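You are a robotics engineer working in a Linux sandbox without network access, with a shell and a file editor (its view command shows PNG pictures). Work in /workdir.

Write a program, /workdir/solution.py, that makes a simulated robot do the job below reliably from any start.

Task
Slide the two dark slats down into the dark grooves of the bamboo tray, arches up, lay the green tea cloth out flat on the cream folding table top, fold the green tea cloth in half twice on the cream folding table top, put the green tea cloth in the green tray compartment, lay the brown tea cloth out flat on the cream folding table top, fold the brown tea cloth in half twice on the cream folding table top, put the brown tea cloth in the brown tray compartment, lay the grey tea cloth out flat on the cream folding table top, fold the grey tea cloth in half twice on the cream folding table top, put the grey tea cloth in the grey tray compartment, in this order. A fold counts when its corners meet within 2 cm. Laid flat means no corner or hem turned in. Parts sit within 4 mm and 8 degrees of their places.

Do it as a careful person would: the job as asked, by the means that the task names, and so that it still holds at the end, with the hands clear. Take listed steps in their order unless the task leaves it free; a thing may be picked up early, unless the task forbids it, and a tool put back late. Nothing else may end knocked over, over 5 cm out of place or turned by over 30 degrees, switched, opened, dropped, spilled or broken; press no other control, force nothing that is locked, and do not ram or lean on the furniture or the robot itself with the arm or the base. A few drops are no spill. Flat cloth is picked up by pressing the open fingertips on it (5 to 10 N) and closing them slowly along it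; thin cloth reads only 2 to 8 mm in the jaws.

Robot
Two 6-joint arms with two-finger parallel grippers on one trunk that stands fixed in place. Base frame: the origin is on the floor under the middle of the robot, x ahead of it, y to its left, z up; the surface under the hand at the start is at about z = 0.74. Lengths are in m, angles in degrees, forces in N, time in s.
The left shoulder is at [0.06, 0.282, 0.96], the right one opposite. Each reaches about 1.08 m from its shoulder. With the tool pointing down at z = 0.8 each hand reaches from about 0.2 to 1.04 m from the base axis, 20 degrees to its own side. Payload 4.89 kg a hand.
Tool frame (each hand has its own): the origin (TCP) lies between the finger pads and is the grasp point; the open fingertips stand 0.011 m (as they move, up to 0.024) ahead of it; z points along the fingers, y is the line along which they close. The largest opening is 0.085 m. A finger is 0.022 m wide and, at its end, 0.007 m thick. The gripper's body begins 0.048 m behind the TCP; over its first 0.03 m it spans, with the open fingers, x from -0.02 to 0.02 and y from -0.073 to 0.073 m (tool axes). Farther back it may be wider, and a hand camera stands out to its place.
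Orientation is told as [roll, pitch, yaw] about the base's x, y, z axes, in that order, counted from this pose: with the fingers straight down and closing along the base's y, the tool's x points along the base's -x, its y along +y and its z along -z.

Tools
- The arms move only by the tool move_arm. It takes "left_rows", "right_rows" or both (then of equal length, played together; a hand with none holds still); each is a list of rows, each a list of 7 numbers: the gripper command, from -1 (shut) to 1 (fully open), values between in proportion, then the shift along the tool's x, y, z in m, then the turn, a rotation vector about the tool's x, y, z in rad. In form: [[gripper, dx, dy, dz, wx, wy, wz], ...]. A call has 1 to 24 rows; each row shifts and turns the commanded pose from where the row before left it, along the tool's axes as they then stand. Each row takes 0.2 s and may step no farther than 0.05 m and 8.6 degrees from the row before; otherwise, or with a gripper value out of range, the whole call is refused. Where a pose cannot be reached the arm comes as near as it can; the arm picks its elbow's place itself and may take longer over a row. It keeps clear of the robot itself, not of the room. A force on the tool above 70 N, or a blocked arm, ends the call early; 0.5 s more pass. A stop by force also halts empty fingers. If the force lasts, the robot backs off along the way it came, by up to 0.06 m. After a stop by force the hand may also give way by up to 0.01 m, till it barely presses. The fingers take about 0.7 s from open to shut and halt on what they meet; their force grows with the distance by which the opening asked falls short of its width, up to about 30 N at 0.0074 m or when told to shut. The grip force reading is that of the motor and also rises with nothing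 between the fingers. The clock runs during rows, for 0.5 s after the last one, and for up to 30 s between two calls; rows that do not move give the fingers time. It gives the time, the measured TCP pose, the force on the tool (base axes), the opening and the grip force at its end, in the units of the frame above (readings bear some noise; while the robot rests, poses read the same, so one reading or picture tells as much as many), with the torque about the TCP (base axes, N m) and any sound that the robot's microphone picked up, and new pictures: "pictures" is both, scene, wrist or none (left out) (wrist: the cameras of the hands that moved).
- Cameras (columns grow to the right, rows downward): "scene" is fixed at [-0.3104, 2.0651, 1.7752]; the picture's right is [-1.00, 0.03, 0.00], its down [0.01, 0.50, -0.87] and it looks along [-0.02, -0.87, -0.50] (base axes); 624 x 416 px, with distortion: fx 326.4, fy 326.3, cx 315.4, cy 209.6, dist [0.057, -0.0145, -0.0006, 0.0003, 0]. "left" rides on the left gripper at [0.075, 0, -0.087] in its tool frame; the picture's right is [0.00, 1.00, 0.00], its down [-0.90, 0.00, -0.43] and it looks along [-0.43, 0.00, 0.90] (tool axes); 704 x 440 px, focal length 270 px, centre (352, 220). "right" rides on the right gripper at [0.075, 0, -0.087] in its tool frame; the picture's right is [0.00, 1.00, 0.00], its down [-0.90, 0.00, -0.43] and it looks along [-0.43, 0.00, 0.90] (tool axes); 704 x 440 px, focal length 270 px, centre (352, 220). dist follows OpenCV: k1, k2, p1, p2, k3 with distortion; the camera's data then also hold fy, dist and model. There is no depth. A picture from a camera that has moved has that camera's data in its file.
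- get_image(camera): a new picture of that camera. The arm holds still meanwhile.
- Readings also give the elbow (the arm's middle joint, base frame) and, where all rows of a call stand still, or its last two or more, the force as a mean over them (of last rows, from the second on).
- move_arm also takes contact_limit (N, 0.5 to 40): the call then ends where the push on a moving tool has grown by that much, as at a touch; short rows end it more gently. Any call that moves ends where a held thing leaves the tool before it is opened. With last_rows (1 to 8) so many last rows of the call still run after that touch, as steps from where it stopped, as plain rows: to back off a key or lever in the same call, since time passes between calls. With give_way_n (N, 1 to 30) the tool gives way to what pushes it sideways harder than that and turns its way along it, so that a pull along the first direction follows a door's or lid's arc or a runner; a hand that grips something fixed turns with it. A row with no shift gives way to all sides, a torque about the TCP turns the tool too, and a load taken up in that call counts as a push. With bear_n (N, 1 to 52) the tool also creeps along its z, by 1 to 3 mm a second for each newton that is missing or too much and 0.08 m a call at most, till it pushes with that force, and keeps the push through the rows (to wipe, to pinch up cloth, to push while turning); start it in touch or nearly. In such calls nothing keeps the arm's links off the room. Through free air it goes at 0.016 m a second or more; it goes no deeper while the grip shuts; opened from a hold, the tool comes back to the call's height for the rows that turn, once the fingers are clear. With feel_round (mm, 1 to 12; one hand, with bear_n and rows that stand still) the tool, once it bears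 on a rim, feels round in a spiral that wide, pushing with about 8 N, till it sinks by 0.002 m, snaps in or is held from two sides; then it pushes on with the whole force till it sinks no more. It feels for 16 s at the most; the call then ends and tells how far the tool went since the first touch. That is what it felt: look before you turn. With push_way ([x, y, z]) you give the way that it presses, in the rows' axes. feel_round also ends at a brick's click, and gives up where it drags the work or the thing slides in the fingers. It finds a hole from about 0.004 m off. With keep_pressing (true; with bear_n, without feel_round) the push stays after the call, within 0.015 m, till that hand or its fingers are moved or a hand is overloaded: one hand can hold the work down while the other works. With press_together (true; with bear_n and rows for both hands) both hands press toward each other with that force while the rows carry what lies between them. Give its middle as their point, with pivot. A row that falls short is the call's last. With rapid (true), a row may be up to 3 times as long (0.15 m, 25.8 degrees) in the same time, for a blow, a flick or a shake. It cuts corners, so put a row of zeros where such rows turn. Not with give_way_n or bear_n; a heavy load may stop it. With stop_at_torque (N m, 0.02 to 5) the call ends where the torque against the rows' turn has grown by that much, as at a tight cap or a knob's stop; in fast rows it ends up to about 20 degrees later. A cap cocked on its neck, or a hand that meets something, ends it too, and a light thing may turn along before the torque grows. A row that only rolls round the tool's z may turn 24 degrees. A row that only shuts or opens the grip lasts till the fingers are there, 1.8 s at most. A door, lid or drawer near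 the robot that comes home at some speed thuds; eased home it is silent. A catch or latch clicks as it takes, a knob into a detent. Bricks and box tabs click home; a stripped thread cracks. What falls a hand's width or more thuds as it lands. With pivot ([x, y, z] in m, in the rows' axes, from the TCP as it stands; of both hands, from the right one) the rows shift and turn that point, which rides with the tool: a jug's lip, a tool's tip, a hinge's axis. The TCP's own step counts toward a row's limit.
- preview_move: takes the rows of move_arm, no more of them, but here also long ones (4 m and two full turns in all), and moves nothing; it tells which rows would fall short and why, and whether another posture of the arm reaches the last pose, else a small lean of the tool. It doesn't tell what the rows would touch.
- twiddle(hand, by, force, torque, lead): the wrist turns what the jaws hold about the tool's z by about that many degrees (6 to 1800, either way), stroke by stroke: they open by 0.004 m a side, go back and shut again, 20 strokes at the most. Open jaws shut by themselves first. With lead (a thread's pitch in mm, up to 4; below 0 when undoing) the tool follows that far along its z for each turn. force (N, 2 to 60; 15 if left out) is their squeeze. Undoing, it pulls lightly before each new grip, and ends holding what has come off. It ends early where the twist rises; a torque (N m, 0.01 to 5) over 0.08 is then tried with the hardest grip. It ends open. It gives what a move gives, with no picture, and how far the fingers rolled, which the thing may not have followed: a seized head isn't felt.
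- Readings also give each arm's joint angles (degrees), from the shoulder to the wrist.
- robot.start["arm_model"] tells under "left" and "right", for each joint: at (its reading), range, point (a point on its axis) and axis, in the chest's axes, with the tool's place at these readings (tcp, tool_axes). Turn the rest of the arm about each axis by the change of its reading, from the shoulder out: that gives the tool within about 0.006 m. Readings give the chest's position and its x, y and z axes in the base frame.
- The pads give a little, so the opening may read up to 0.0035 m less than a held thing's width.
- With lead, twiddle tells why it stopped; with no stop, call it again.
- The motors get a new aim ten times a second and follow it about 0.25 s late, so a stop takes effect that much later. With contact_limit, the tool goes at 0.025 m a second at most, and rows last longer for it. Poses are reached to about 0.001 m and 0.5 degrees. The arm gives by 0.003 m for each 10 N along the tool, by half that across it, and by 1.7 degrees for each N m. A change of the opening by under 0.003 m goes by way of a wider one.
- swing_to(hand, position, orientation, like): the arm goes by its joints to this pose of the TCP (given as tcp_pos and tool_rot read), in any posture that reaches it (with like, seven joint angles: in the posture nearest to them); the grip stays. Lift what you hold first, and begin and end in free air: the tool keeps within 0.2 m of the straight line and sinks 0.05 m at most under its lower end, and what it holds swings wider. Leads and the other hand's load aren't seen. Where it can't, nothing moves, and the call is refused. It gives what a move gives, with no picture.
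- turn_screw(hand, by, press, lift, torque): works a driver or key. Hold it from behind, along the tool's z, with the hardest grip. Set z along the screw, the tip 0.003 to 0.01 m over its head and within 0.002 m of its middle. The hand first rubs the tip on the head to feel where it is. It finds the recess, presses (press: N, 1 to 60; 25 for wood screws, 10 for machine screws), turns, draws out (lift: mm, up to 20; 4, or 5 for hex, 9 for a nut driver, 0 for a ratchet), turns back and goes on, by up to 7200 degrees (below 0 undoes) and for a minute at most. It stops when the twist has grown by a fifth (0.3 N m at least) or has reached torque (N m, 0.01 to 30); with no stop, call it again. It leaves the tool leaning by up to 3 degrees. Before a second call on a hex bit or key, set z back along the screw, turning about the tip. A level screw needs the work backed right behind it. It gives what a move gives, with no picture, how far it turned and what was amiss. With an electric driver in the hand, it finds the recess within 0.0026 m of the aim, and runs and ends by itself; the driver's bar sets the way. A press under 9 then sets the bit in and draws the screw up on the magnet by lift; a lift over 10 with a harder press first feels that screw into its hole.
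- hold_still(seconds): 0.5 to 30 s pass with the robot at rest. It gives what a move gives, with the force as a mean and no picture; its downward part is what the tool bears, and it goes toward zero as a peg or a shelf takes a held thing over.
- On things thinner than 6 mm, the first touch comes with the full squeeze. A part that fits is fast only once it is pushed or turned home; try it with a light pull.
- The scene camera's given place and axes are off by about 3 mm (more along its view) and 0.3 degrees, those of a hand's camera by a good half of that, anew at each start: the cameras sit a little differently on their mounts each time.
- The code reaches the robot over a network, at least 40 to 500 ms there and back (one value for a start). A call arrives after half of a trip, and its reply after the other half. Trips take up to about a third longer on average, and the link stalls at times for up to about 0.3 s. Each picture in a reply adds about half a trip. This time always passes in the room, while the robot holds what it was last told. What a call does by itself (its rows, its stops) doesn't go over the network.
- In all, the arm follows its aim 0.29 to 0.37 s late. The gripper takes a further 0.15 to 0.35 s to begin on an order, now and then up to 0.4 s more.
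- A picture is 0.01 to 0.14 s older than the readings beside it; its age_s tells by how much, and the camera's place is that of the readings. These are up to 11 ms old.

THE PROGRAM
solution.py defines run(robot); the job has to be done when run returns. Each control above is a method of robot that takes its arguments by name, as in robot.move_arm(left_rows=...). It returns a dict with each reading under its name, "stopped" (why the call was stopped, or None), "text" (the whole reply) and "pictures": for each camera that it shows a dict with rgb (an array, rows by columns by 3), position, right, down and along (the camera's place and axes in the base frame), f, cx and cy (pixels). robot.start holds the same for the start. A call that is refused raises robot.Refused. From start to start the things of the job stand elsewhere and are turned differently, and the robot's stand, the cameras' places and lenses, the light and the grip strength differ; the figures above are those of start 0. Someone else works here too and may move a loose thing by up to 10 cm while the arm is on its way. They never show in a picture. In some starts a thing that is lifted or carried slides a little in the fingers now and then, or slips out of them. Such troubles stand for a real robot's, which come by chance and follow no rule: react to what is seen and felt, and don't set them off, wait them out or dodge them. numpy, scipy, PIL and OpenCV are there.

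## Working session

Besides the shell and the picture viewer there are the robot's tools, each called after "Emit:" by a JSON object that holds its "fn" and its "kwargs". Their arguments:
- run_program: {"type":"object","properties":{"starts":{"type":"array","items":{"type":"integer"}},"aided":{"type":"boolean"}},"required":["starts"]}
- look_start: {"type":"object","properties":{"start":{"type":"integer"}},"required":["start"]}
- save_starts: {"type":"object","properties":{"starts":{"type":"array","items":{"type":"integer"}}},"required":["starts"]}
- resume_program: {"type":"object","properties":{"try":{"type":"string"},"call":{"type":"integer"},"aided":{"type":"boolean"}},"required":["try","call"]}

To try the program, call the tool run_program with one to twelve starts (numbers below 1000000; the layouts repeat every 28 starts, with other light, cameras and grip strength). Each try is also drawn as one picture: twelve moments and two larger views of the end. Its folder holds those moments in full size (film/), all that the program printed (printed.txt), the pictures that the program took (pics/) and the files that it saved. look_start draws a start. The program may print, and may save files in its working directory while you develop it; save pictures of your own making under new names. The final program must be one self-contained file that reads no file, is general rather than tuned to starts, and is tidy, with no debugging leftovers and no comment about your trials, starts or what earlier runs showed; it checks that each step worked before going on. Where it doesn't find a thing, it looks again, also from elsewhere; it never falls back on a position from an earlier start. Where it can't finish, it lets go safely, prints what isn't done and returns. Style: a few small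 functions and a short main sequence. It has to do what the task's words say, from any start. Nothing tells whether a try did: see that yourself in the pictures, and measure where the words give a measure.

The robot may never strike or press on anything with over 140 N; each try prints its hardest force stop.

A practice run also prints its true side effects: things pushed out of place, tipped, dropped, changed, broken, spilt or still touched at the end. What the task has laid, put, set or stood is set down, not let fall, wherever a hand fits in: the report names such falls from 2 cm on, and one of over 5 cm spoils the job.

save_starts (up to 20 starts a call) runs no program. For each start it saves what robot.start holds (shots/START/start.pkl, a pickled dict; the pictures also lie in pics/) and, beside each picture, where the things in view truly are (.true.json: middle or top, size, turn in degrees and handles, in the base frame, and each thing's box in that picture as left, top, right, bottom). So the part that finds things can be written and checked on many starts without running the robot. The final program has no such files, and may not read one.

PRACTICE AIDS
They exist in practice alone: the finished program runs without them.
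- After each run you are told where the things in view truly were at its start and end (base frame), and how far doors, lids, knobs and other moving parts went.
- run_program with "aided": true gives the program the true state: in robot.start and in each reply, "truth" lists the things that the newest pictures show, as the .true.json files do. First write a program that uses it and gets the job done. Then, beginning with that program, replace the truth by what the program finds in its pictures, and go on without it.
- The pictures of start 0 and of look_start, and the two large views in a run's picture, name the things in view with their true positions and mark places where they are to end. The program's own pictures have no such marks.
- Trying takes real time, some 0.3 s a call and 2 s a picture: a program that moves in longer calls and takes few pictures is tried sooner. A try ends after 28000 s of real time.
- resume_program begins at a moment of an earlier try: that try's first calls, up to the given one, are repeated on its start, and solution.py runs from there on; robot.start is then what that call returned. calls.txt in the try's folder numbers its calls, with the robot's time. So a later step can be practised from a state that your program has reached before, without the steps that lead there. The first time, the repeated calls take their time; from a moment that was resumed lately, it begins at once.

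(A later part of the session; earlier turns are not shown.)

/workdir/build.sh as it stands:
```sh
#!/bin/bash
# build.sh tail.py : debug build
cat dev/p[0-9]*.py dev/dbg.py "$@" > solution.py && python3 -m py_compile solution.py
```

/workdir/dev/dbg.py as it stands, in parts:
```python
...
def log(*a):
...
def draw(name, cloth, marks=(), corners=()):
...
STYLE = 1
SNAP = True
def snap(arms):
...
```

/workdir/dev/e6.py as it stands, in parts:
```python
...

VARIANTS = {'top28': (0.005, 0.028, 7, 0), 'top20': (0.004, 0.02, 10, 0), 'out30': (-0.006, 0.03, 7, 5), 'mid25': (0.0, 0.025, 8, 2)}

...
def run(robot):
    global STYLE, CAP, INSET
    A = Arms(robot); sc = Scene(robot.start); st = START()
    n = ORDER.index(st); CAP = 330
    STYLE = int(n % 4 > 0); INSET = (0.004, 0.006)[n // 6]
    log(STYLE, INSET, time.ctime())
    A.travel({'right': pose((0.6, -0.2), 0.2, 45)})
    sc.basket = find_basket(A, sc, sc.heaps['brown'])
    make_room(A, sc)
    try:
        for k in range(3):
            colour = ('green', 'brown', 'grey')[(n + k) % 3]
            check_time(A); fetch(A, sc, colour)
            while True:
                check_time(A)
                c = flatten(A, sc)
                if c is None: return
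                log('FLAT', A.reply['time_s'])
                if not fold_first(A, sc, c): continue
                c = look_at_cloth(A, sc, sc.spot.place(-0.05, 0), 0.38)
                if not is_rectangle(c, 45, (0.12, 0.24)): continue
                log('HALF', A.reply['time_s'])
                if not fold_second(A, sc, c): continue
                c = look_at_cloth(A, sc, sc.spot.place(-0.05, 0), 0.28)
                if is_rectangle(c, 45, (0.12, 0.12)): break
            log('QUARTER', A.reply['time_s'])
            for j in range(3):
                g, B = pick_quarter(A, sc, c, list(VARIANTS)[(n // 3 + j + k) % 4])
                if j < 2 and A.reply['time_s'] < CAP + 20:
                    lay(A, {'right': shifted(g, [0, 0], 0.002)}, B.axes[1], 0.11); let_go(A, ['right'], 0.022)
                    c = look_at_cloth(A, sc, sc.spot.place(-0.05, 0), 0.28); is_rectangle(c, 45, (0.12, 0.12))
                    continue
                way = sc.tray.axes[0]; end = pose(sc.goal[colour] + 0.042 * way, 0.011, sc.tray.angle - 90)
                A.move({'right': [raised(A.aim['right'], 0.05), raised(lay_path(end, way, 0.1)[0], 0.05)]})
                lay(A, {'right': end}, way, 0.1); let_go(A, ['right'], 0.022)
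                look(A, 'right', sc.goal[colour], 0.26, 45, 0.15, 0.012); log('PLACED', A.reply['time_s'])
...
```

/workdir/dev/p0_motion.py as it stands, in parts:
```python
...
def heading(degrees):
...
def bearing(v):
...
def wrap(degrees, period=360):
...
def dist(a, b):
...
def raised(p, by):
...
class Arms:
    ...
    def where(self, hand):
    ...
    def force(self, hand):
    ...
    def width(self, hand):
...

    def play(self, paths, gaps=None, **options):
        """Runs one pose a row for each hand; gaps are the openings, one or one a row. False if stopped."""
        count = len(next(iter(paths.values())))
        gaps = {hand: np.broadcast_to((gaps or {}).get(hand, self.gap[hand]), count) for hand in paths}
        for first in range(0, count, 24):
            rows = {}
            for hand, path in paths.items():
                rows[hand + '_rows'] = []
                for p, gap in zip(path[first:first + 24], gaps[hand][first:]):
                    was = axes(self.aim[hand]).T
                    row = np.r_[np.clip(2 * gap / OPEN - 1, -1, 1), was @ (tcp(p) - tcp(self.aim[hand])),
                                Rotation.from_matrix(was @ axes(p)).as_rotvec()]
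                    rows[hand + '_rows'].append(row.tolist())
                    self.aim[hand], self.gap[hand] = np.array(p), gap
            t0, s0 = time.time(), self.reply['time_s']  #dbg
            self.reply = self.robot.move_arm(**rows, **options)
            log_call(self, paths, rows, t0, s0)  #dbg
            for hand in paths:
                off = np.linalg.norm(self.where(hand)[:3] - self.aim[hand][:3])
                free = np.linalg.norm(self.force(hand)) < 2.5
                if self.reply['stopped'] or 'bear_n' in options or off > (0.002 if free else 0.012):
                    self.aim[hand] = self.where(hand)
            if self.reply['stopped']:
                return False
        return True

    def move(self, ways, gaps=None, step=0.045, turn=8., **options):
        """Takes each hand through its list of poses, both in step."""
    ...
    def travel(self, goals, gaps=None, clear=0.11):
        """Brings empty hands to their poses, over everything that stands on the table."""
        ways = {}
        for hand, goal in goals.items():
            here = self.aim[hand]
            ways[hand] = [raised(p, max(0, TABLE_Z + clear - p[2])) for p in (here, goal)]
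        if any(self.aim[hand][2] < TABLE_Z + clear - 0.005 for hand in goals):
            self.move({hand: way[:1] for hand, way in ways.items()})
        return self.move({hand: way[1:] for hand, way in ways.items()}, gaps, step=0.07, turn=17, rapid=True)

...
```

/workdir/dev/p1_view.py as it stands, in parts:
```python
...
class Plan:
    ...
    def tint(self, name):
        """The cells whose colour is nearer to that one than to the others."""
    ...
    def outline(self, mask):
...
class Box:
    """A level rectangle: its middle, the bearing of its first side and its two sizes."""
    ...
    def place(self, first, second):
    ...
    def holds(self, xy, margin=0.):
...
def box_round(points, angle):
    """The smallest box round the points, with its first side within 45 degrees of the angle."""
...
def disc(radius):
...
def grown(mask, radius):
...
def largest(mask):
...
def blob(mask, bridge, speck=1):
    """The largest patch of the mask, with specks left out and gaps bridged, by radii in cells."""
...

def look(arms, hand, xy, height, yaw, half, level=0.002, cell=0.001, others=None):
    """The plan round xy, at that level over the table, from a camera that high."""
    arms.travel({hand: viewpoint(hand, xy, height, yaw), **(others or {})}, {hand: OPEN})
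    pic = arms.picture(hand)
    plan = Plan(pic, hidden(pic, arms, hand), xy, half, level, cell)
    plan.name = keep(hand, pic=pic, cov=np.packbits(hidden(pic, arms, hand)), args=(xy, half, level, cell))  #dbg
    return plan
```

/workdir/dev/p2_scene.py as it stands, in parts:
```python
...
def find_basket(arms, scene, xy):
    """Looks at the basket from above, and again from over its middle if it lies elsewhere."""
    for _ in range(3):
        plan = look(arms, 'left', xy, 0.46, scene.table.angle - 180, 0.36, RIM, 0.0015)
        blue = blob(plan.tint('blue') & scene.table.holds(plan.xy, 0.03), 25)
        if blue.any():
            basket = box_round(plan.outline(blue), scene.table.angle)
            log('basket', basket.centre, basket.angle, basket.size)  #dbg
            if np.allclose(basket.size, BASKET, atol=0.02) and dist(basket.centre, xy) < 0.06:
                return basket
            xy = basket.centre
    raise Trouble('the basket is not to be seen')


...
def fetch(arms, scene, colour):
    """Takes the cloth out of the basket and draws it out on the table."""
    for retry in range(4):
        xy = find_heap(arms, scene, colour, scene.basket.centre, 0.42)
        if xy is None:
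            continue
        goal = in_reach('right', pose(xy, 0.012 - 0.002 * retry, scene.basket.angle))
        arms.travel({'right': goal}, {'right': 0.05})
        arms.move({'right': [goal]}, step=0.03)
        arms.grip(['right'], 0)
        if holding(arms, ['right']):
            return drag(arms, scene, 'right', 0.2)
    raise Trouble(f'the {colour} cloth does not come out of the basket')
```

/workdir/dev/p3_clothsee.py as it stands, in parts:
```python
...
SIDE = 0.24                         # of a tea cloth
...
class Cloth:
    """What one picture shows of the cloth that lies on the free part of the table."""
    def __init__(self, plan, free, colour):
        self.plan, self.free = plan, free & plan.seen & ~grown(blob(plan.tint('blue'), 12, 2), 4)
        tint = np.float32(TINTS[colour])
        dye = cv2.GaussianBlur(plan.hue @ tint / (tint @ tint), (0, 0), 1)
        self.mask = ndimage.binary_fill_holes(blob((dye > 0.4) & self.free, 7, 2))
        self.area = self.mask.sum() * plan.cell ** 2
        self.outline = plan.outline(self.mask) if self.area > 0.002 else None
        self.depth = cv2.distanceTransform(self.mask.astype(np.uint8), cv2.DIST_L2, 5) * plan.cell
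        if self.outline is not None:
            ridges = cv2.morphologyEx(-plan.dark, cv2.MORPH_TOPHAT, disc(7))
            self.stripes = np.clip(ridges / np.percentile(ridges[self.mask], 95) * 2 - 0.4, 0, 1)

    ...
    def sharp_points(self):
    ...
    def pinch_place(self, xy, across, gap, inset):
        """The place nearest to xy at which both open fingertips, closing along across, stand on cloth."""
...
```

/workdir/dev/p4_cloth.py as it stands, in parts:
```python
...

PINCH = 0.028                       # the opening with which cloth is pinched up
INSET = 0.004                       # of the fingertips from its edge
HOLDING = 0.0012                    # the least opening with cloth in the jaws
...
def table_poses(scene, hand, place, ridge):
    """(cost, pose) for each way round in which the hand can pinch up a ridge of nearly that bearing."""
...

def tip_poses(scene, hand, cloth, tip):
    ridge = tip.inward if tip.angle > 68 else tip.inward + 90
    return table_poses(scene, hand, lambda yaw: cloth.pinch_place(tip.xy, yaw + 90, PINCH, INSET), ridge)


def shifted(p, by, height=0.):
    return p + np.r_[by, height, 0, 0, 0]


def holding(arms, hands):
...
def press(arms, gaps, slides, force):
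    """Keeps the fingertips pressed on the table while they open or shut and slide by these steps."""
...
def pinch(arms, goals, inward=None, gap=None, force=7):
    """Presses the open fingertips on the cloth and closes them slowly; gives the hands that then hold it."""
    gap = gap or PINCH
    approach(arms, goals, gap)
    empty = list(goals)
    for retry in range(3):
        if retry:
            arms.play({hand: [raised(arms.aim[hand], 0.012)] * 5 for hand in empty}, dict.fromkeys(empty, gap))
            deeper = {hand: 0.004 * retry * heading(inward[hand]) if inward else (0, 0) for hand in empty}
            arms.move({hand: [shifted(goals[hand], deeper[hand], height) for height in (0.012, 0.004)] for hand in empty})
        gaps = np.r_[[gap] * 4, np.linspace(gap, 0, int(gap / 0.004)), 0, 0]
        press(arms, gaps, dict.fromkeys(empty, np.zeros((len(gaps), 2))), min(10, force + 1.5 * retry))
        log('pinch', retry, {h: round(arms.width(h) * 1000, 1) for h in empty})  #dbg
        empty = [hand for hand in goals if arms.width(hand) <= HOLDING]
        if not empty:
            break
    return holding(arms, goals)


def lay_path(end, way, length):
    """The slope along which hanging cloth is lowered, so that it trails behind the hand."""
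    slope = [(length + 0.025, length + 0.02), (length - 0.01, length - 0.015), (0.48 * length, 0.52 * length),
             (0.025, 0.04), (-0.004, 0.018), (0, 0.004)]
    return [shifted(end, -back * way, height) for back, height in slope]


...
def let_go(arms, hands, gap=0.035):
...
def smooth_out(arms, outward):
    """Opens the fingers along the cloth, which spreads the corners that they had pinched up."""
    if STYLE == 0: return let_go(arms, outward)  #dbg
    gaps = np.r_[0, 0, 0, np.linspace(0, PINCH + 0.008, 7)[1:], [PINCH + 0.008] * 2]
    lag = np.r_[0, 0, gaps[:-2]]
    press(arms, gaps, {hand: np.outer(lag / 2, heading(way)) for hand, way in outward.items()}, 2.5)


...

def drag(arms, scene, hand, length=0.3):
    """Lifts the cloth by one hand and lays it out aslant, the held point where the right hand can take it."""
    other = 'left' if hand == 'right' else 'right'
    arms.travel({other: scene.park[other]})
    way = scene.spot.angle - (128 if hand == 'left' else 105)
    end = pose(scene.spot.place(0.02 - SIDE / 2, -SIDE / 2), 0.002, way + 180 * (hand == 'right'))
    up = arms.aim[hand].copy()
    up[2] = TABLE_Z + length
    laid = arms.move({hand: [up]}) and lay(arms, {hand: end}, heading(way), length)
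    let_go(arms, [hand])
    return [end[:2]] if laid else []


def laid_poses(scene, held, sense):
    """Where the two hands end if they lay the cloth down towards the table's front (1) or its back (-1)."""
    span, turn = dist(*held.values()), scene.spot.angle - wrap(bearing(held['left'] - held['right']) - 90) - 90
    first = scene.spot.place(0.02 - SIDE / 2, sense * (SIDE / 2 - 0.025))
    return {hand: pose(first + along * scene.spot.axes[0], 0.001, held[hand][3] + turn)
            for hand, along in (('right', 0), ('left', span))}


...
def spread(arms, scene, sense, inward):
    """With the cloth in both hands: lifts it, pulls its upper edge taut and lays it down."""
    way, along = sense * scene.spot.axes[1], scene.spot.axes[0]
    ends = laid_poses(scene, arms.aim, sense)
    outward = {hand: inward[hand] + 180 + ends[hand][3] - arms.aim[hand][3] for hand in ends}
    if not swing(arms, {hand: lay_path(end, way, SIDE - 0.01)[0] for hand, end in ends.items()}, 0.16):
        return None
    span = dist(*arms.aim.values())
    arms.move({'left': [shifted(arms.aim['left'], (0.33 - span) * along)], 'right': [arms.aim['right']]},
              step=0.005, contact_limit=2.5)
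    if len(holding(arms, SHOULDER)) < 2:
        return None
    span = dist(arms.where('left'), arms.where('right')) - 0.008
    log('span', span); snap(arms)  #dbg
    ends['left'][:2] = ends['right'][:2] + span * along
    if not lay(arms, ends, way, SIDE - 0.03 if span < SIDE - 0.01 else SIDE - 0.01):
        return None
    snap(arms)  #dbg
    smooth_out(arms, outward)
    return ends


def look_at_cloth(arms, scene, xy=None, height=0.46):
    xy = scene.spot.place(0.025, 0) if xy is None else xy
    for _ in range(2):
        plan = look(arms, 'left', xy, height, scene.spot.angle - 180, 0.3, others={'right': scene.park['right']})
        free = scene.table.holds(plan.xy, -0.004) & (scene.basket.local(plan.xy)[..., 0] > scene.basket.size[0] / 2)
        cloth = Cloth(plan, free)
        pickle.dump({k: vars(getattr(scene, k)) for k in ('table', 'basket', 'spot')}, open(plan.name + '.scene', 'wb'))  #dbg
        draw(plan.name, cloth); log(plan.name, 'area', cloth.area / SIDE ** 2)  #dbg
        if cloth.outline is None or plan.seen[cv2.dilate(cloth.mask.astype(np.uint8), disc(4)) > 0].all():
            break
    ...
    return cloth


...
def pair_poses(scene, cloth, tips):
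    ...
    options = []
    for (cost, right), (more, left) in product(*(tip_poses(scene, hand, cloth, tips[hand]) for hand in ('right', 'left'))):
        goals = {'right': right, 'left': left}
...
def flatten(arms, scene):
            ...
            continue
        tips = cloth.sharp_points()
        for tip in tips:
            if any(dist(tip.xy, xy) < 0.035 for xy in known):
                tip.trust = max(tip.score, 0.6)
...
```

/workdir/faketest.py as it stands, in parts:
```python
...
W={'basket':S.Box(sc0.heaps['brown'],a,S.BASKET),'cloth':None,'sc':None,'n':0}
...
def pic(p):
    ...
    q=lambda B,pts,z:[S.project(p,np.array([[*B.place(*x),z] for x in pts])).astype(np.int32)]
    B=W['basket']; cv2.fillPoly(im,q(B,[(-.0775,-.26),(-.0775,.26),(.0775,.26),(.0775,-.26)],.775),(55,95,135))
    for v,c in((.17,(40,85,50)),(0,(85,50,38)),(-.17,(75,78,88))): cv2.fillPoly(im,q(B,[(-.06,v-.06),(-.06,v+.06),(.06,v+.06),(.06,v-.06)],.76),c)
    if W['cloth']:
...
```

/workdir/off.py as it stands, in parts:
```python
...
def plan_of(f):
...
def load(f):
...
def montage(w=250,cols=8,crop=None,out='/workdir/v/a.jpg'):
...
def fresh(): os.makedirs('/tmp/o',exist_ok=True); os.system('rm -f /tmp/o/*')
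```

View /workdir/v/a.jpg

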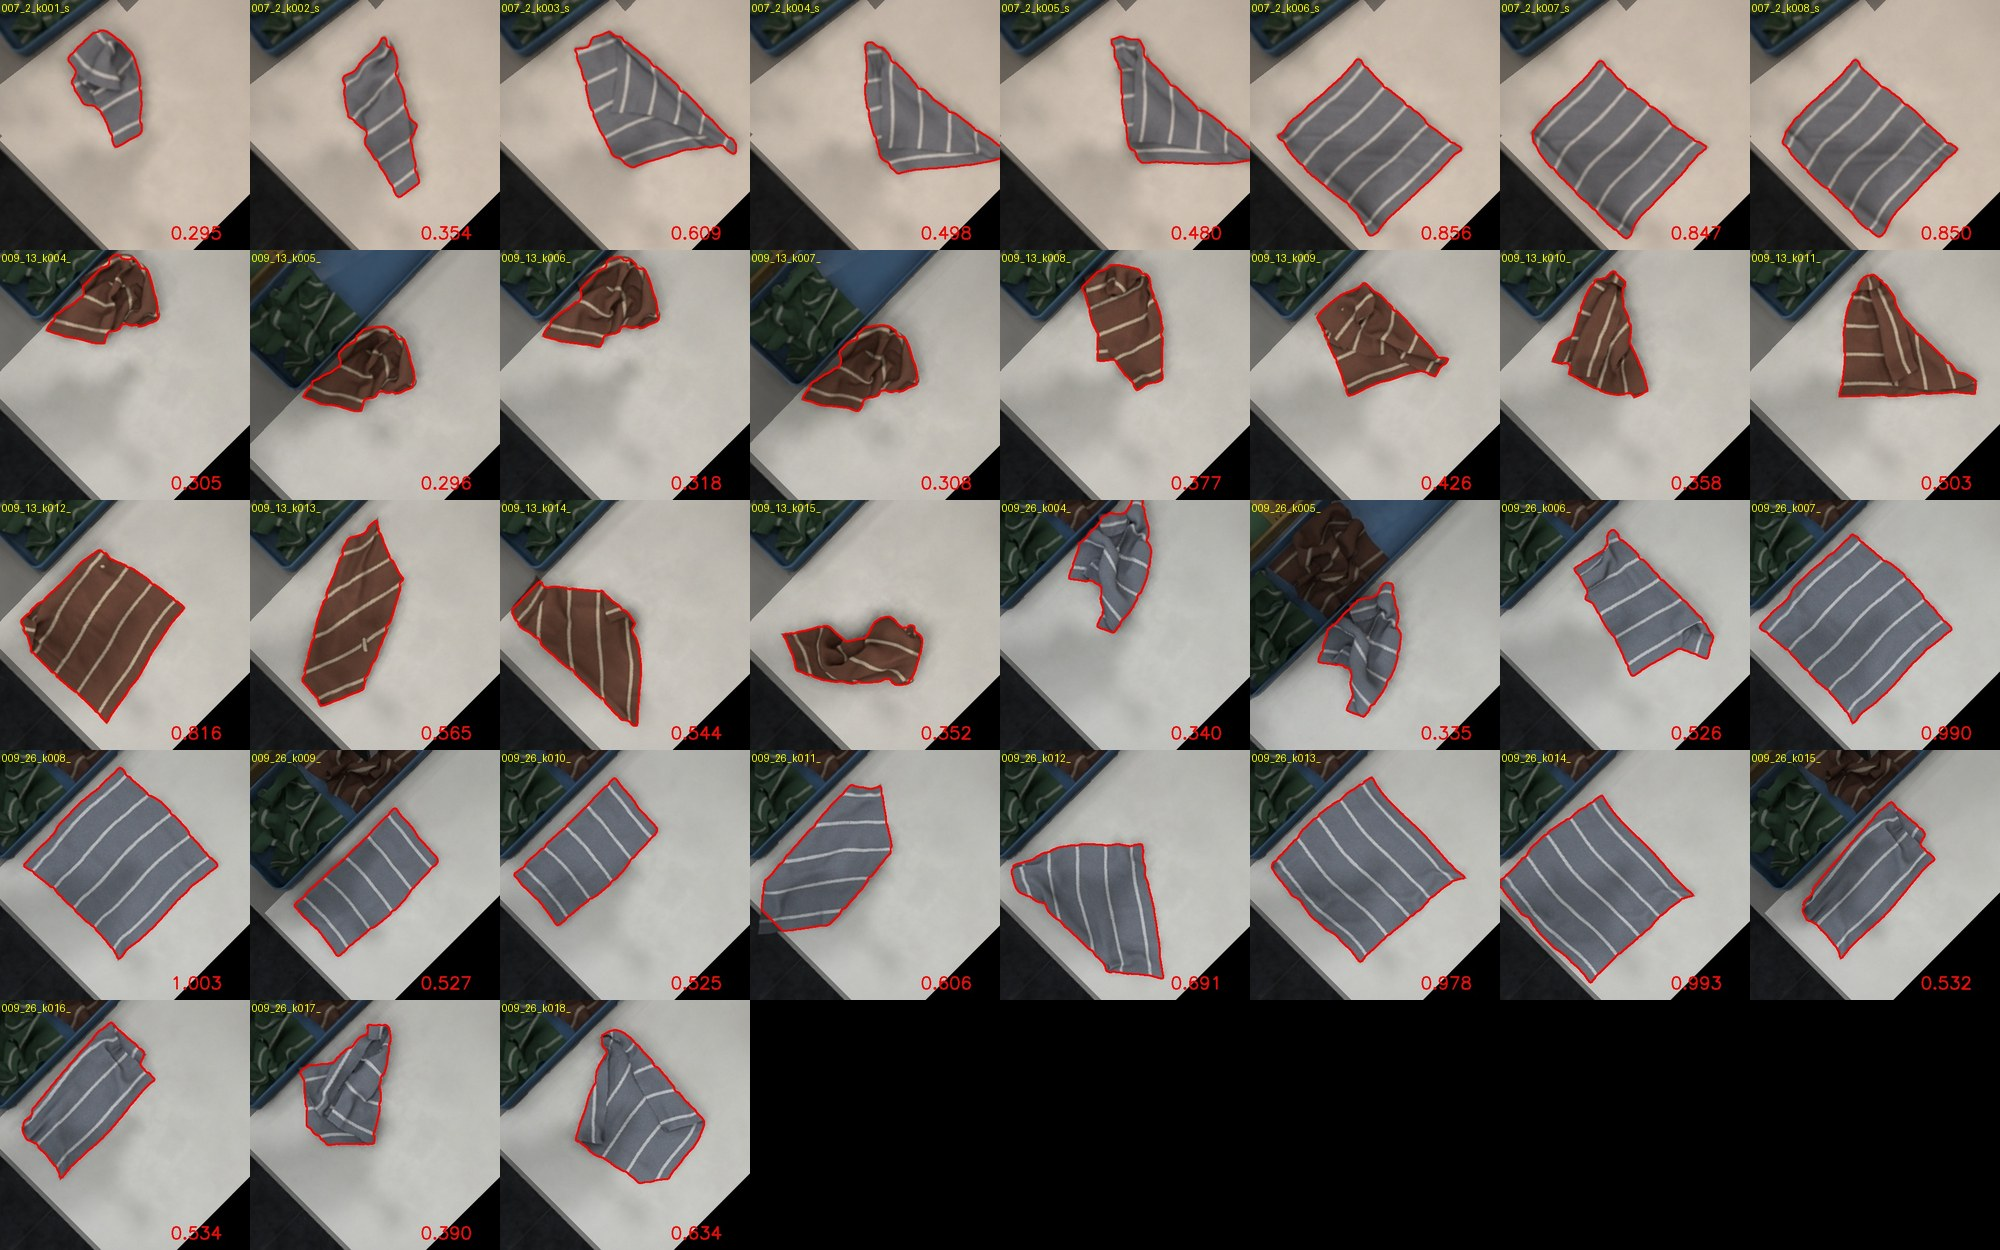

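```bash
cd /workdir; sed -i 's/dye > 0.4) \& self.free/dye > 0.45) \& self.free/' dev/p3_clothsee.py; ./build.sh dev/e6.py; cat > /tmp/t2.py <<'E'
import sys; sys.path.insert(0,'/workdir')
from off import *
fresh(); S.log=lambda *a:None
for d in sorted(glob.glob('/workdir/runs/007_start*')):
    fs=sorted(glob.glob(d+'/k*.pkl'))
    for f in (fs[1],fs[-1]):
        c,sc=load(f); name='/tmp/o/'+f[14:-4].replace('/','_').replace('start','')[:12]
        S.draw(name,c,(),[]); im=cv2.imread(name+'.jpg'); cv2.polylines(im,[((c.outline-c.plan.origin)/c.plan.cell).round().astype(np.int32)],1,(0,0,255),1); cv2.putText(im,'%.3f'%(c.area/.0576),(380,480),0,1,(0,0,255),2); cv2.imwrite(name+'.jpg',im)
montage(crop=(80,60,520,500))
E
timeout 300 python3 /tmp/t2.py; cp v/a.jpg v/b.jpg
cat > /tmp/t3.py <<'E'
import sys; sys.path.insert(0,'/workdir')
from off import *
import json
fresh()
for d in sorted(glob.glob('/workdir/runs/009_start*')):
    st=int(d.split('start')[1]); f=sorted(glob.glob(d+'/k001*.pkl'))[0]
    plan,dd=plan_of(f)
    T=[x for c in ('scene','left','right') for x in json.load(open(f'/workdir/shots/{st}/pics/000_{c}.true.json'))['things']]
    t=[x for x in T if x['name']=='cream folding table top'][0]; table=S.Box(t['top'],45,t['size'])
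    b=[x for x in T if x['name']=='narrow basket'][0]
    blue=cv2.morphologyEx((plan.tint('blue')&table.holds(plan.xy,0.03)).astype(np.uint8),cv2.MORPH_OPEN,S.disc(1))>0
    grp=S.largest(S.grown(blue,40))&blue
    B=S.box_round(plan.xy[grp],45)
    print(st,(B.centre-b['centre'][:2])*1000,round(S.wrap(B.angle-b['yaw'],90),1),B.size)
    im=np.clip(plan.rgb*190/np.percentile(plan.rgb,85),0,255).astype(np.uint8)[...,::-1].copy(); im[grp]=(0,0,255); cv2.imwrite(f'/tmp/o/{st}.jpg',im)
montage(w=330,cols=6)
E
timeout 300 python3 /tmp/t3.py
```

```text
0 [1.224 2.076] -0.3 [0.156 0.521]
10 [ 0.231 -1.085] 0.4 [0.155 0.517]
11 [ 1.832 -1.597] 0.5 [0.156 0.521]
13 [-1.166 -2.328] -0.1 [0.157 0.528]
14 [-2.661  1.047] -0.0 [0.155 0.517]
18 [0.986 0.869] 0.4 [0.155 0.521]
21 [0.56  1.357] 0.1 [0.155 0.518]
26 [-1.103  1.208] -0.3 [0.154 0.515]Traceback (most recent call last):
  File "/tmp/t3.py", line 10, in <module>
    b=[x for x in T if x['name']=='narrow basket'][0]
      ~~~~~~~~~~~~~~~~~~~~~~~~~~~~~~~~~~~~~~~~~~~~^^^
IndexError: list index out of range
```

View /workdir/v/b.jpg

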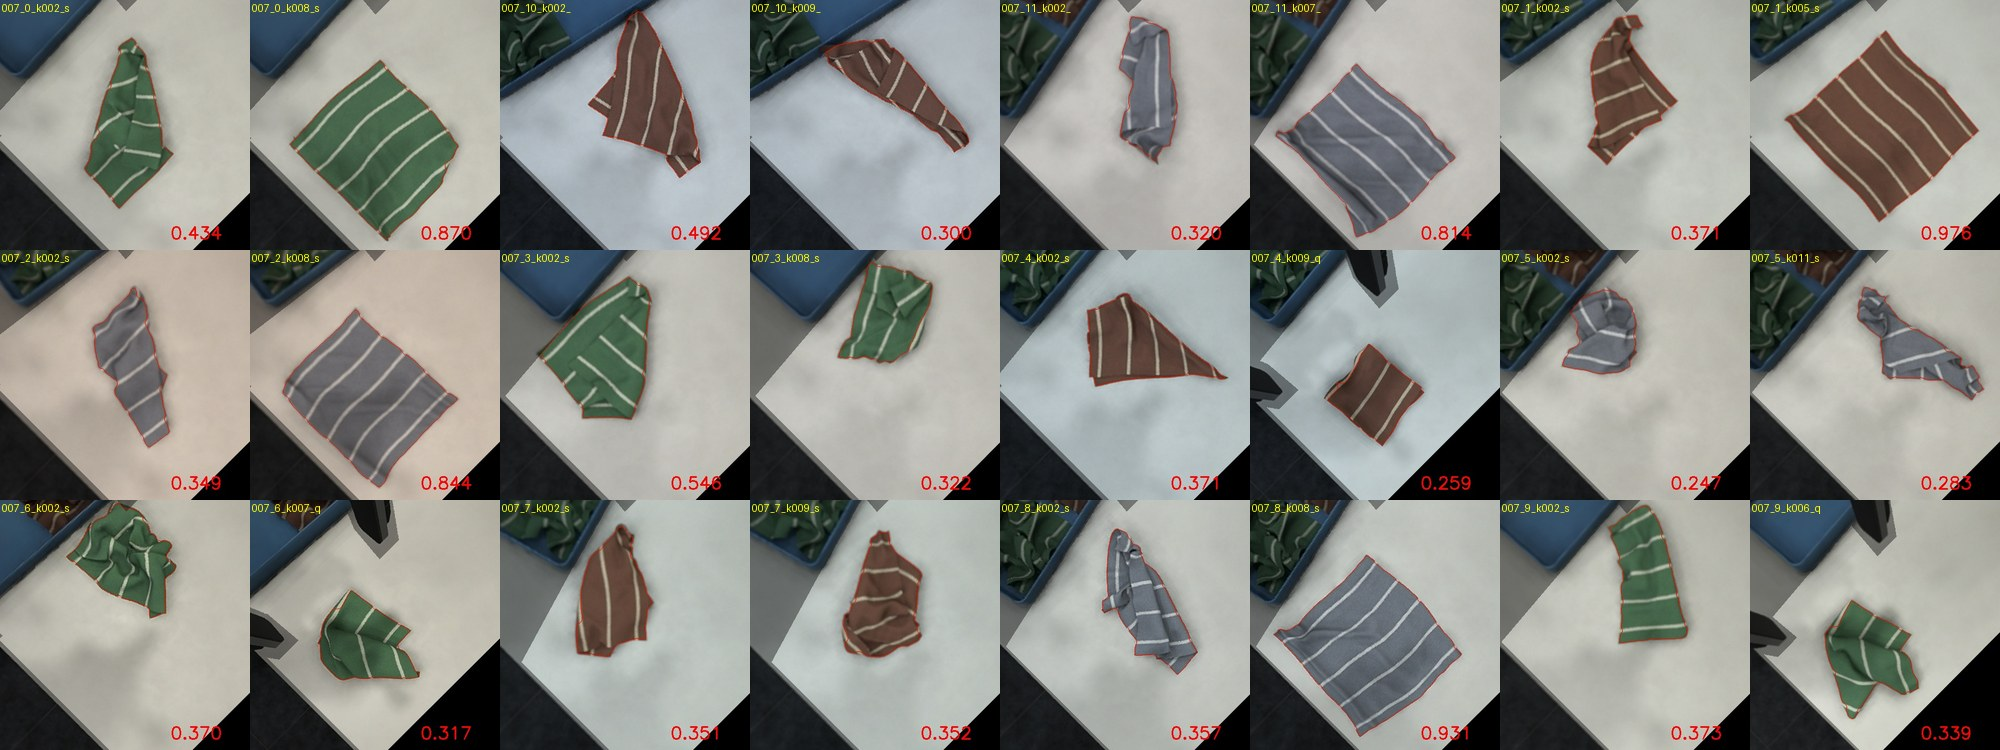

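View /workdir/v/a.jpg

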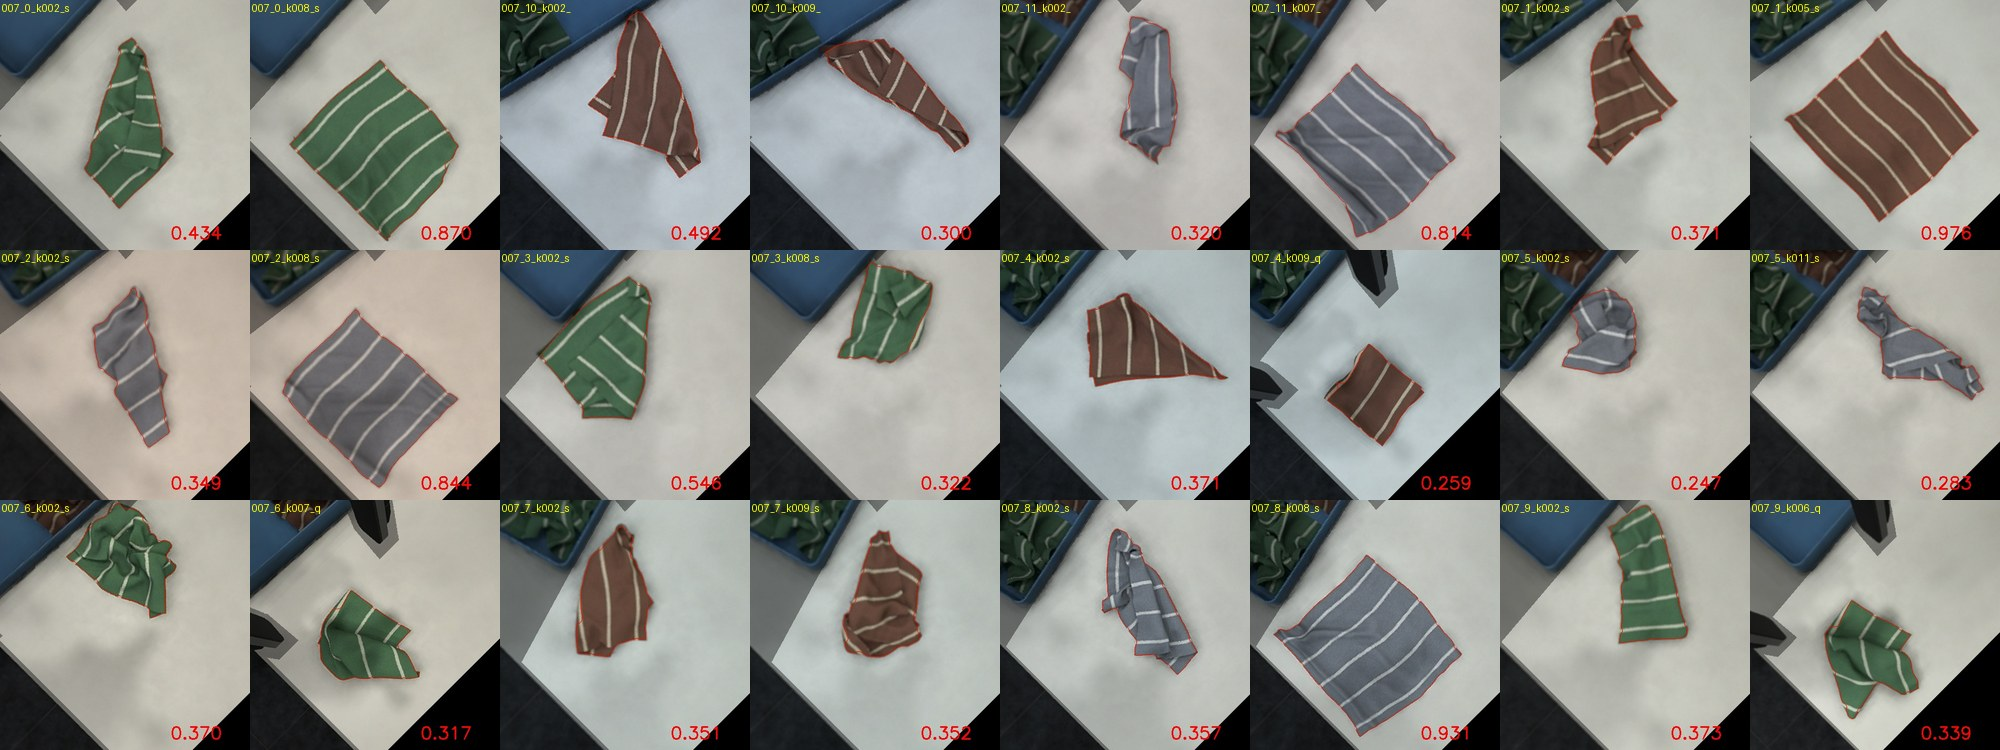

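```bash
cd /workdir; python3 - <<'E'
import json
for st in (3,5,7,8):
    T={x['name'] for c in ('scene','left','right') for x in json.load(open(f'/workdir/shots/{st}/pics/000_{c}.true.json'))['things']}
    print(st,T)
E
sed -i "s/b=\[x for x in T if x\['name'\]=='narrow basket'\]\[0\]/b=([x for x in T if 'basket' in x['name']]+[dict(centre=[0,0,0],yaw=0)])[0]/" /tmp/t3.py; timeout 300 python3 /tmp/t3.py
```

```text
3 {'brown tea cloth', 'dark slat', 'bamboo tray', 'grey tray compartment', 'green tea cloth', 'grey tea cloth', 'brown tray compartment', 'green tray compartment', 'cream folding table top'}
5 {'brown tea cloth', 'dark slat', 'narrow basket', 'bamboo tray', 'grey tray compartment', 'green tea cloth', 'grey tea cloth', 'brown tray compartment', 'green tray compartment', 'cream folding table top'}
7 {'brown tea cloth', 'dark slat', 'bamboo tray', 'grey tray compartment', 'green tea cloth', 'grey tea cloth', 'brown tray compartment', 'green tray compartment', 'cream folding table top'}
8 {'brown tea cloth', 'dark slat', 'narrow basket', 'bamboo tray', 'grey tray compartment', 'green tea cloth', 'grey tea cloth', 'brown tray compartment', 'green tray compartment', 'cream folding table top'}
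0 [1.224 2.076] -0.3 [0.156 0.521]
10 [ 0.231 -1.085] 0.4 [0.155 0.517]
11 [ 1.832 -1.597] 0.5 [0.156 0.521]
13 [-1.166 -2.328] -0.1 [0.157 0.528]
14 [-2.661  1.047] -0.0 [0.155 0.517]
18 [0.986 0.869] 0.4 [0.155 0.521]
21 [0.56  1.357] 0.1 [0.155 0.518]
26 [-1.103  1.208] -0.3 [0.154 0.515]
3 [847.794 -21.822] 41.3 [0.157 0.526]
5 [ 1.906 -1.438] -0.3 [0.154 0.515]
7 [864.521 -56.916] 29.4 [0.154 0.519]
8 [ 0.953 -1.917] 0.3 [0.154 0.516]
```

View /workdir/v/a.jpg

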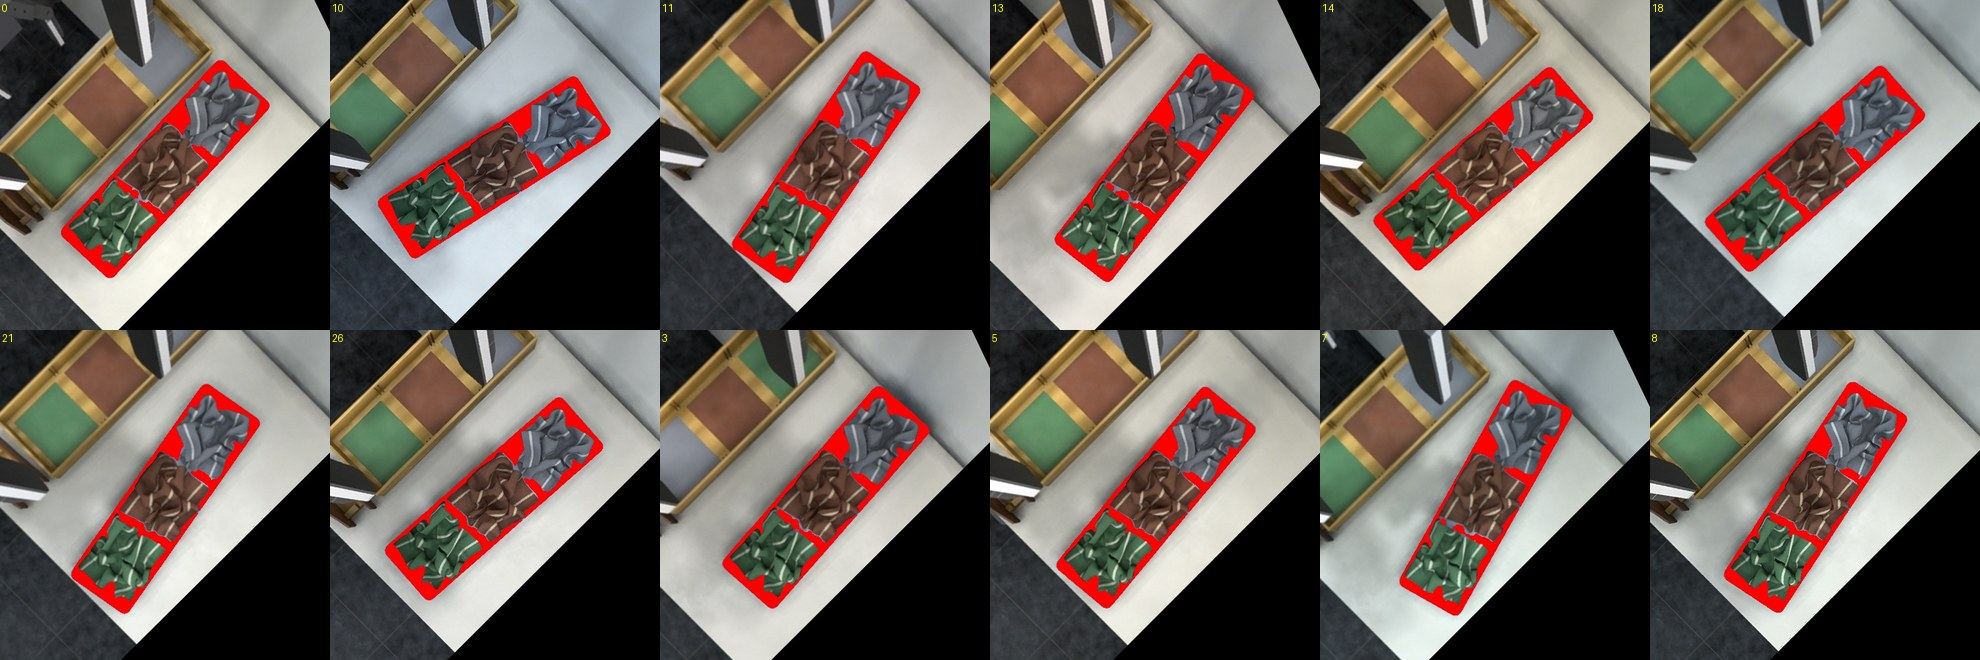

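```bash
cd /workdir; cat > sub.py <<'E'
def sub(f,a,b,n=1):
    f='/workdir/dev/'+f; s=open(f).read(); assert s.count(a)>=1,(f,a); open(f,'w').write(s.replace(a,b) if n==0 else s.replace(a,b,n))
def between(f,a,b,new):
    f='/workdir/dev/'+f; s=open(f).read(); i=s.index(a); j=s.index(b,i) if b else len(s); open(f,'w').write(s[:i]+new+s[j:])
E
python3 - <<'E'
from sub import *
sub('p0_motion.py','''    def play(self, paths, gaps=None, **options):
        """Runs one pose a row for each hand; gaps are the openings, one or one a row. False if stopped."""
''','''    def play(self, paths, gaps=None, rest=False, **options):
        """Runs one pose a row for each hand; gaps are the openings, one or one a row. False if stopped."""
        paths = {hand: list(path) + [path[-1]] * rest for hand, path in paths.items()}
''')
sub('p0_motion.py','''                free = np.linalg.norm(self.force(hand)) < 2.5
                if self.reply['stopped'] or 'bear_n' in options or off > (0.002 if free else 0.012):''',
'''                settled = rest and first + 24 >= count and np.linalg.norm(self.force(hand)) < 2.5
                if self.reply['stopped'] or 'bear_n' in options or off > (0.002 if settled else 0.015):''')
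sub('p0_motion.py',"gaps, step=0.07, turn=17, rapid=True)","gaps, step=0.07, turn=17, rapid=True, rest=2)")
sub('p0_motion.py',"rest=False, **options","rest=0, **options")
sub('p2_scene.py',"""        blue = blob(plan.tint('blue') & scene.table.holds(plan.xy, 0.03), 25)
        if blue.any():
            basket = box_round(plan.outline(blue), scene.table.angle)""","""        blue = cluster(plan.tint('blue') & scene.table.holds(plan.xy, 0.03), 40)
        if blue.any():
            basket = box_round(plan.xy[blue], scene.table.angle)""")
sub('p1_view.py','def look(arms','''def cluster(mask, reach, speck=1):
    """The largest group of patches that lie within twice that many cells of each other."""
    mask = cv2.morphologyEx(mask.astype(np.uint8), cv2.MORPH_OPEN, disc(speck))
    return largest(ndimage.distance_transform_edt(1 - mask) < reach) & (mask > 0)


def look(arms''')
sub('p3_clothsee.py',"~grown(blob(plan.tint('blue'), 12, 2), 4)","~grown(cluster(plan.tint('blue'), 50, 2), 4)")
sub('p2_scene.py',"return drag(arms, scene, 'right', 0.2)","return drag(arms, scene, 'right', 0.2, (-0.05, -0.09))")
sub('p4_cloth.py',"PINCH = 0.028 ","PINCH = 0.035 ")
sub('p4_cloth.py',"INSET = 0.004 ","INSET = 0.007 ")
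between('p4_cloth.py','def tip_poses','def shifted','''def tip_poses(scene, hand, cloth, tip, line=None):
    ridge = tip.inward if tip.angle > 68 else tip.inward + 90
    if line is not None and STYLE: ridge = line + 90 * (STYLE - 1)  #dbg
    return table_poses(scene, hand, lambda yaw: cloth.pinch_place(tip.xy, yaw + 90, PINCH, INSET), ridge)


''')
sub('p4_cloth.py',"tip_poses(scene, hand, cloth, tips[hand]) for","tip_poses(scene, hand, cloth, tips[hand], bearing(across) + 90) for")
between('p4_cloth.py',"    for retry in range(3):\n        if retry:","def lay_path",'''    for retry in range(3):
        if retry:
            arms.play({hand: [arms.aim[hand]] * 3 for hand in empty}, dict.fromkeys(empty, gap))
            deeper = {hand: 0.004 * retry * heading(inward[hand]) if inward else (0, 0) for hand in empty}
            arms.move({hand: [shifted(goals[hand], deeper[hand], height) for height in (0.02, 0.004)] for hand in empty})
        gaps = np.r_[[gap] * 4, np.linspace(gap, 0, int(gap / 0.004)), 0, 0]
        press(arms, gaps, dict.fromkeys(empty, np.zeros((len(gaps), 2))), min(10, force + 1.5 * retry))
        arms.move({hand: [raised(arms.aim[hand], 0.025)] for hand in empty}, rest=1)
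        log('pinch', retry, {h: round(arms.width(h) * 1000, 1) for h in empty})  #dbg
        empty = [hand for hand in goals if arms.width(hand) <= HOLDING]
        if not empty:
            break
    return holding(arms, goals)


''')
sub('p4_cloth.py',"    if STYLE == 0: return let_go(arms, outward)  #dbg\n","")
sub('p4_cloth.py',"def drag(arms, scene, hand, length=0.3):","def drag(arms, scene, hand, length=0.3, place=(-0.075, -0.12)):")
sub('p4_cloth.py',"(128 if hand == 'left' else 105)","(125 if hand == 'left' else 112)")
sub('p4_cloth.py',"scene.spot.place(0.02 - SIDE / 2, -SIDE / 2), 0.002, way","scene.spot.place(*place), 0.002, way")
sub('p4_cloth.py',"sense * (SIDE / 2 - 0.025))","sense * (SIDE / 2 - 0.025) - 0.01)")
sub('p4_cloth.py',"""    outward = {hand: inward[hand] + 180 + ends[hand][3] - arms.aim[hand][3] for hand in ends}
""","""    outward = {hand: inward[hand] + 180 + ends[hand][3] - arms.aim[hand][3] for hand in ends}
    log('style', STYLE, 'sense', sense, [round(wrap(p[3] - scene.spot.angle, 180)) for p in ends.values()])  #dbg
""")
sub('p4_cloth.py',"cloth = Cloth(plan, free)","cloth = Cloth(plan, free, scene.colour)")
sub('p4_cloth.py',"for k in ('table', 'basket', 'spot')}, open","for k in ('table', 'basket', 'spot')} | {'colour': scene.colour}, open")
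sub('p4_cloth.py',"plan.seen[cv2.dilate(cloth.mask.astype(np.uint8), disc(4)) > 0].all()","plan.seen[grown(cloth.mask, 4)].all()")
sub('p4_cloth.py',"        tips = cloth.sharp_points()\n","        tips = cloth.sharp_points()\n        next_style()  #dbg\n")
sub('p4_cloth.py',"    span = dist(arms.where('left'), arms.where('right')) - 0.008\n    log('span', span); snap(arms)  #dbg","    span = dist(arms.where('left'), arms.where('right')) - 0.008\n    log('span', span)  #dbg")
sub('p4_cloth.py',"        return None\n    snap(arms)  #dbg\n    smooth_out","        return None\n    smooth_out")
sub('dbg.py',"SNAP = True","def next_style():\n    global STYLE\n    STYLE = (STYLE + 1) % 3\nSNAP = True")
sub('e6.py',"STYLE = int(n % 4 > 0); INSET = (0.004, 0.006)[n // 6]","STYLE = n % 3")
sub('e6.py',"colour = ('green', 'brown', 'grey')[(n + k) % 3]","sc.colour = colour = ('green', 'brown', 'grey')[(n // 3 + k) % 3]")
sub('e6.py',"VARIANTS = {'top28': (0.005, 0.028, 7, 0), 'top20': (0.004, 0.02, 10, 0), 'out30': (-0.006, 0.03, 7, 5), 'mid25': (0.0, 0.025, 8, 2)}",
 "VARIANTS = {'top35': (0.006, 0.035, 8, 0), 'out35': (-0.008, 0.035, 7, 4), 'top25': (0.004, 0.025, 10, 0), 'out45': (-0.012, 0.045, 6, 4)}")
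sub('e6.py',"list(VARIANTS)[(n // 3 + j + k) % 4]","list(VARIANTS)[(n + j + k) % 4]")
s=open('faketest.py').read()
s=s.replace("(55,95,135)","(62,85,112)").replace("(40,85,50)","(42,62,48)").replace("(85,50,38)","(72,49,41)").replace("(75,78,88)","(74,78,87)").replace("c[:]=(42,62,48)","c[:]={'green':(42,62,48),'brown':(72,49,41),'grey':(74,78,87)}[W['sc'].colour]")
open('faketest.py','w').write(s)
E
./build.sh dev/e6.py; for s in 0 13; do mkdir -p /tmp/start$s; (cd /tmp/start$s; timeout 280 python3 /workdir/faketest.py; grep -v '^  #' log.txt | head -40; grep -c ROOM log.txt); done
```

```text
0 0.007 Mon Dec 21 20:56:13 2026
basket [ 0.787 -0.086] 43.069 [0.156 0.52 ]
heap 0.015 [0.671 0.036]
k003_left area 0.416
flat? [0.177 0.162 0.118 0.203] [122.  80. 122.  32.] [0.268 0.142] 73.78
single left 0.997
pinch 0 {'left': 2.0}
k004_left area 0.503
flat? [0.235 0.334 0.142 0.095] [ 38.  49. 178.  99.] [0.334 0.169] 0.0
pair 4.719 4.719 [(1.0, 91), (0.27, 49)] -1.0
pinch 0 {'right': 2.0, 'left': 2.0}
style 2 sense -1.0 [89, 89]
span 0.322
k005_left area 0.991
flat? [0.238 0.206 0.236 0.239] [ 92. 147.  94.  93.] [0.24  0.243] 45.0
pull
k006_left area 0.991
flat? [0.238 0.206 0.236 0.239] [ 92. 147.  94.  93.] [0.24  0.243] 45.0
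pair 5.3 5.3 [(1.0, 91), (1.0, 88)] 1.0
pinch 0 {'right': 2.0, 'left': 2.0}
style 0 sense 1.0 [-38, 46]
span 0.322
k007_left area 1.005
flat? [0.238 0.239 0.238 0.239] [92. 94. 94. 93.] [0.24  0.243] 45.0
FLAT 130.0
pinch 0 {'right': 2.0, 'left': 2.0}
k008_left area 0.499
rect? [0.12  0.242] 45.0 0.994
HALF 151.5
pinch 0 {'right': 2.0, 'left': 2.0}
k009_left area 0.248
rect? [0.12 0.12] 45.0 0.998
QUARTER 170.6
VARIANT top35
pinch 0 {'right': 2.0}
lifted 2.0
k010_left area 0.248
rect? [0.12 0.12] 45.0 0.998
VARIANT out35
pinch 0 {'right': 2.0}
0
1 0.007 Mon Dec 21 20:56:27 2026
basket [ 0.886 -0.052] 38.333 [0.156 0.52 ]
basket [ 0.801 -0.132] 44.124 [0.156 0.521]
heap 0.014 [ 0.919 -0.256]
k004_left area 0.419
flat? [0.179 0.163 0.12  0.202] [116.  80. 121.  36.] [0.269 0.143] 73.664
single left 0.973
pinch 0 {'left': 2.0}
k005_left area 0.508
flat? [0.1   0.335 0.194 0.147] [ 39.  52. 175. 174.] [0.335 0.17 ] 0.0
pair 4.728 4.728 [(1.0, 90), (0.28, 51)] -1.0
pinch 0 {'right': 2.0, 'left': 2.0}
style 0 sense -1.0 [49, 56]
span 0.322
k006_left area 0.998
flat? [0.239 0.205 0.236 0.24 ] [ 93. 145.  96.  92.] [0.241 0.243] 45.0
pull
k007_left area 0.998
flat? [0.239 0.205 0.236 0.24 ] [ 93. 145.  96.  92.] [0.241 0.243] 45.0
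pair 5.3 5.3 [(1.0, 90), (1.0, 90)] 1.0
pinch 0 {'right': 2.0, 'left': 2.0}
style 1 sense 1.0 [0, 0]
span 0.322
k008_left area 1.013
flat? [0.239 0.238 0.238 0.24 ] [93. 96. 96. 92.] [0.241 0.243] 45.0
FLAT 140.4
pinch 0 {'right': 2.0, 'left': 2.0}
k009_left area 0.5
rect? [0.12  0.242] 45.0 0.996
HALF 161.9
pinch 0 {'right': 2.0, 'left': 2.0}
k010_left area 0.25
rect? [0.12 0.12] 45.0 1.002
QUARTER 181.0
VARIANT out45
pinch 0 {'right': 2.0}
lifted 2.0
k011_left area 0.25
rect? [0.12 0.12] 45.0 1.002
VARIANT top35
1
```

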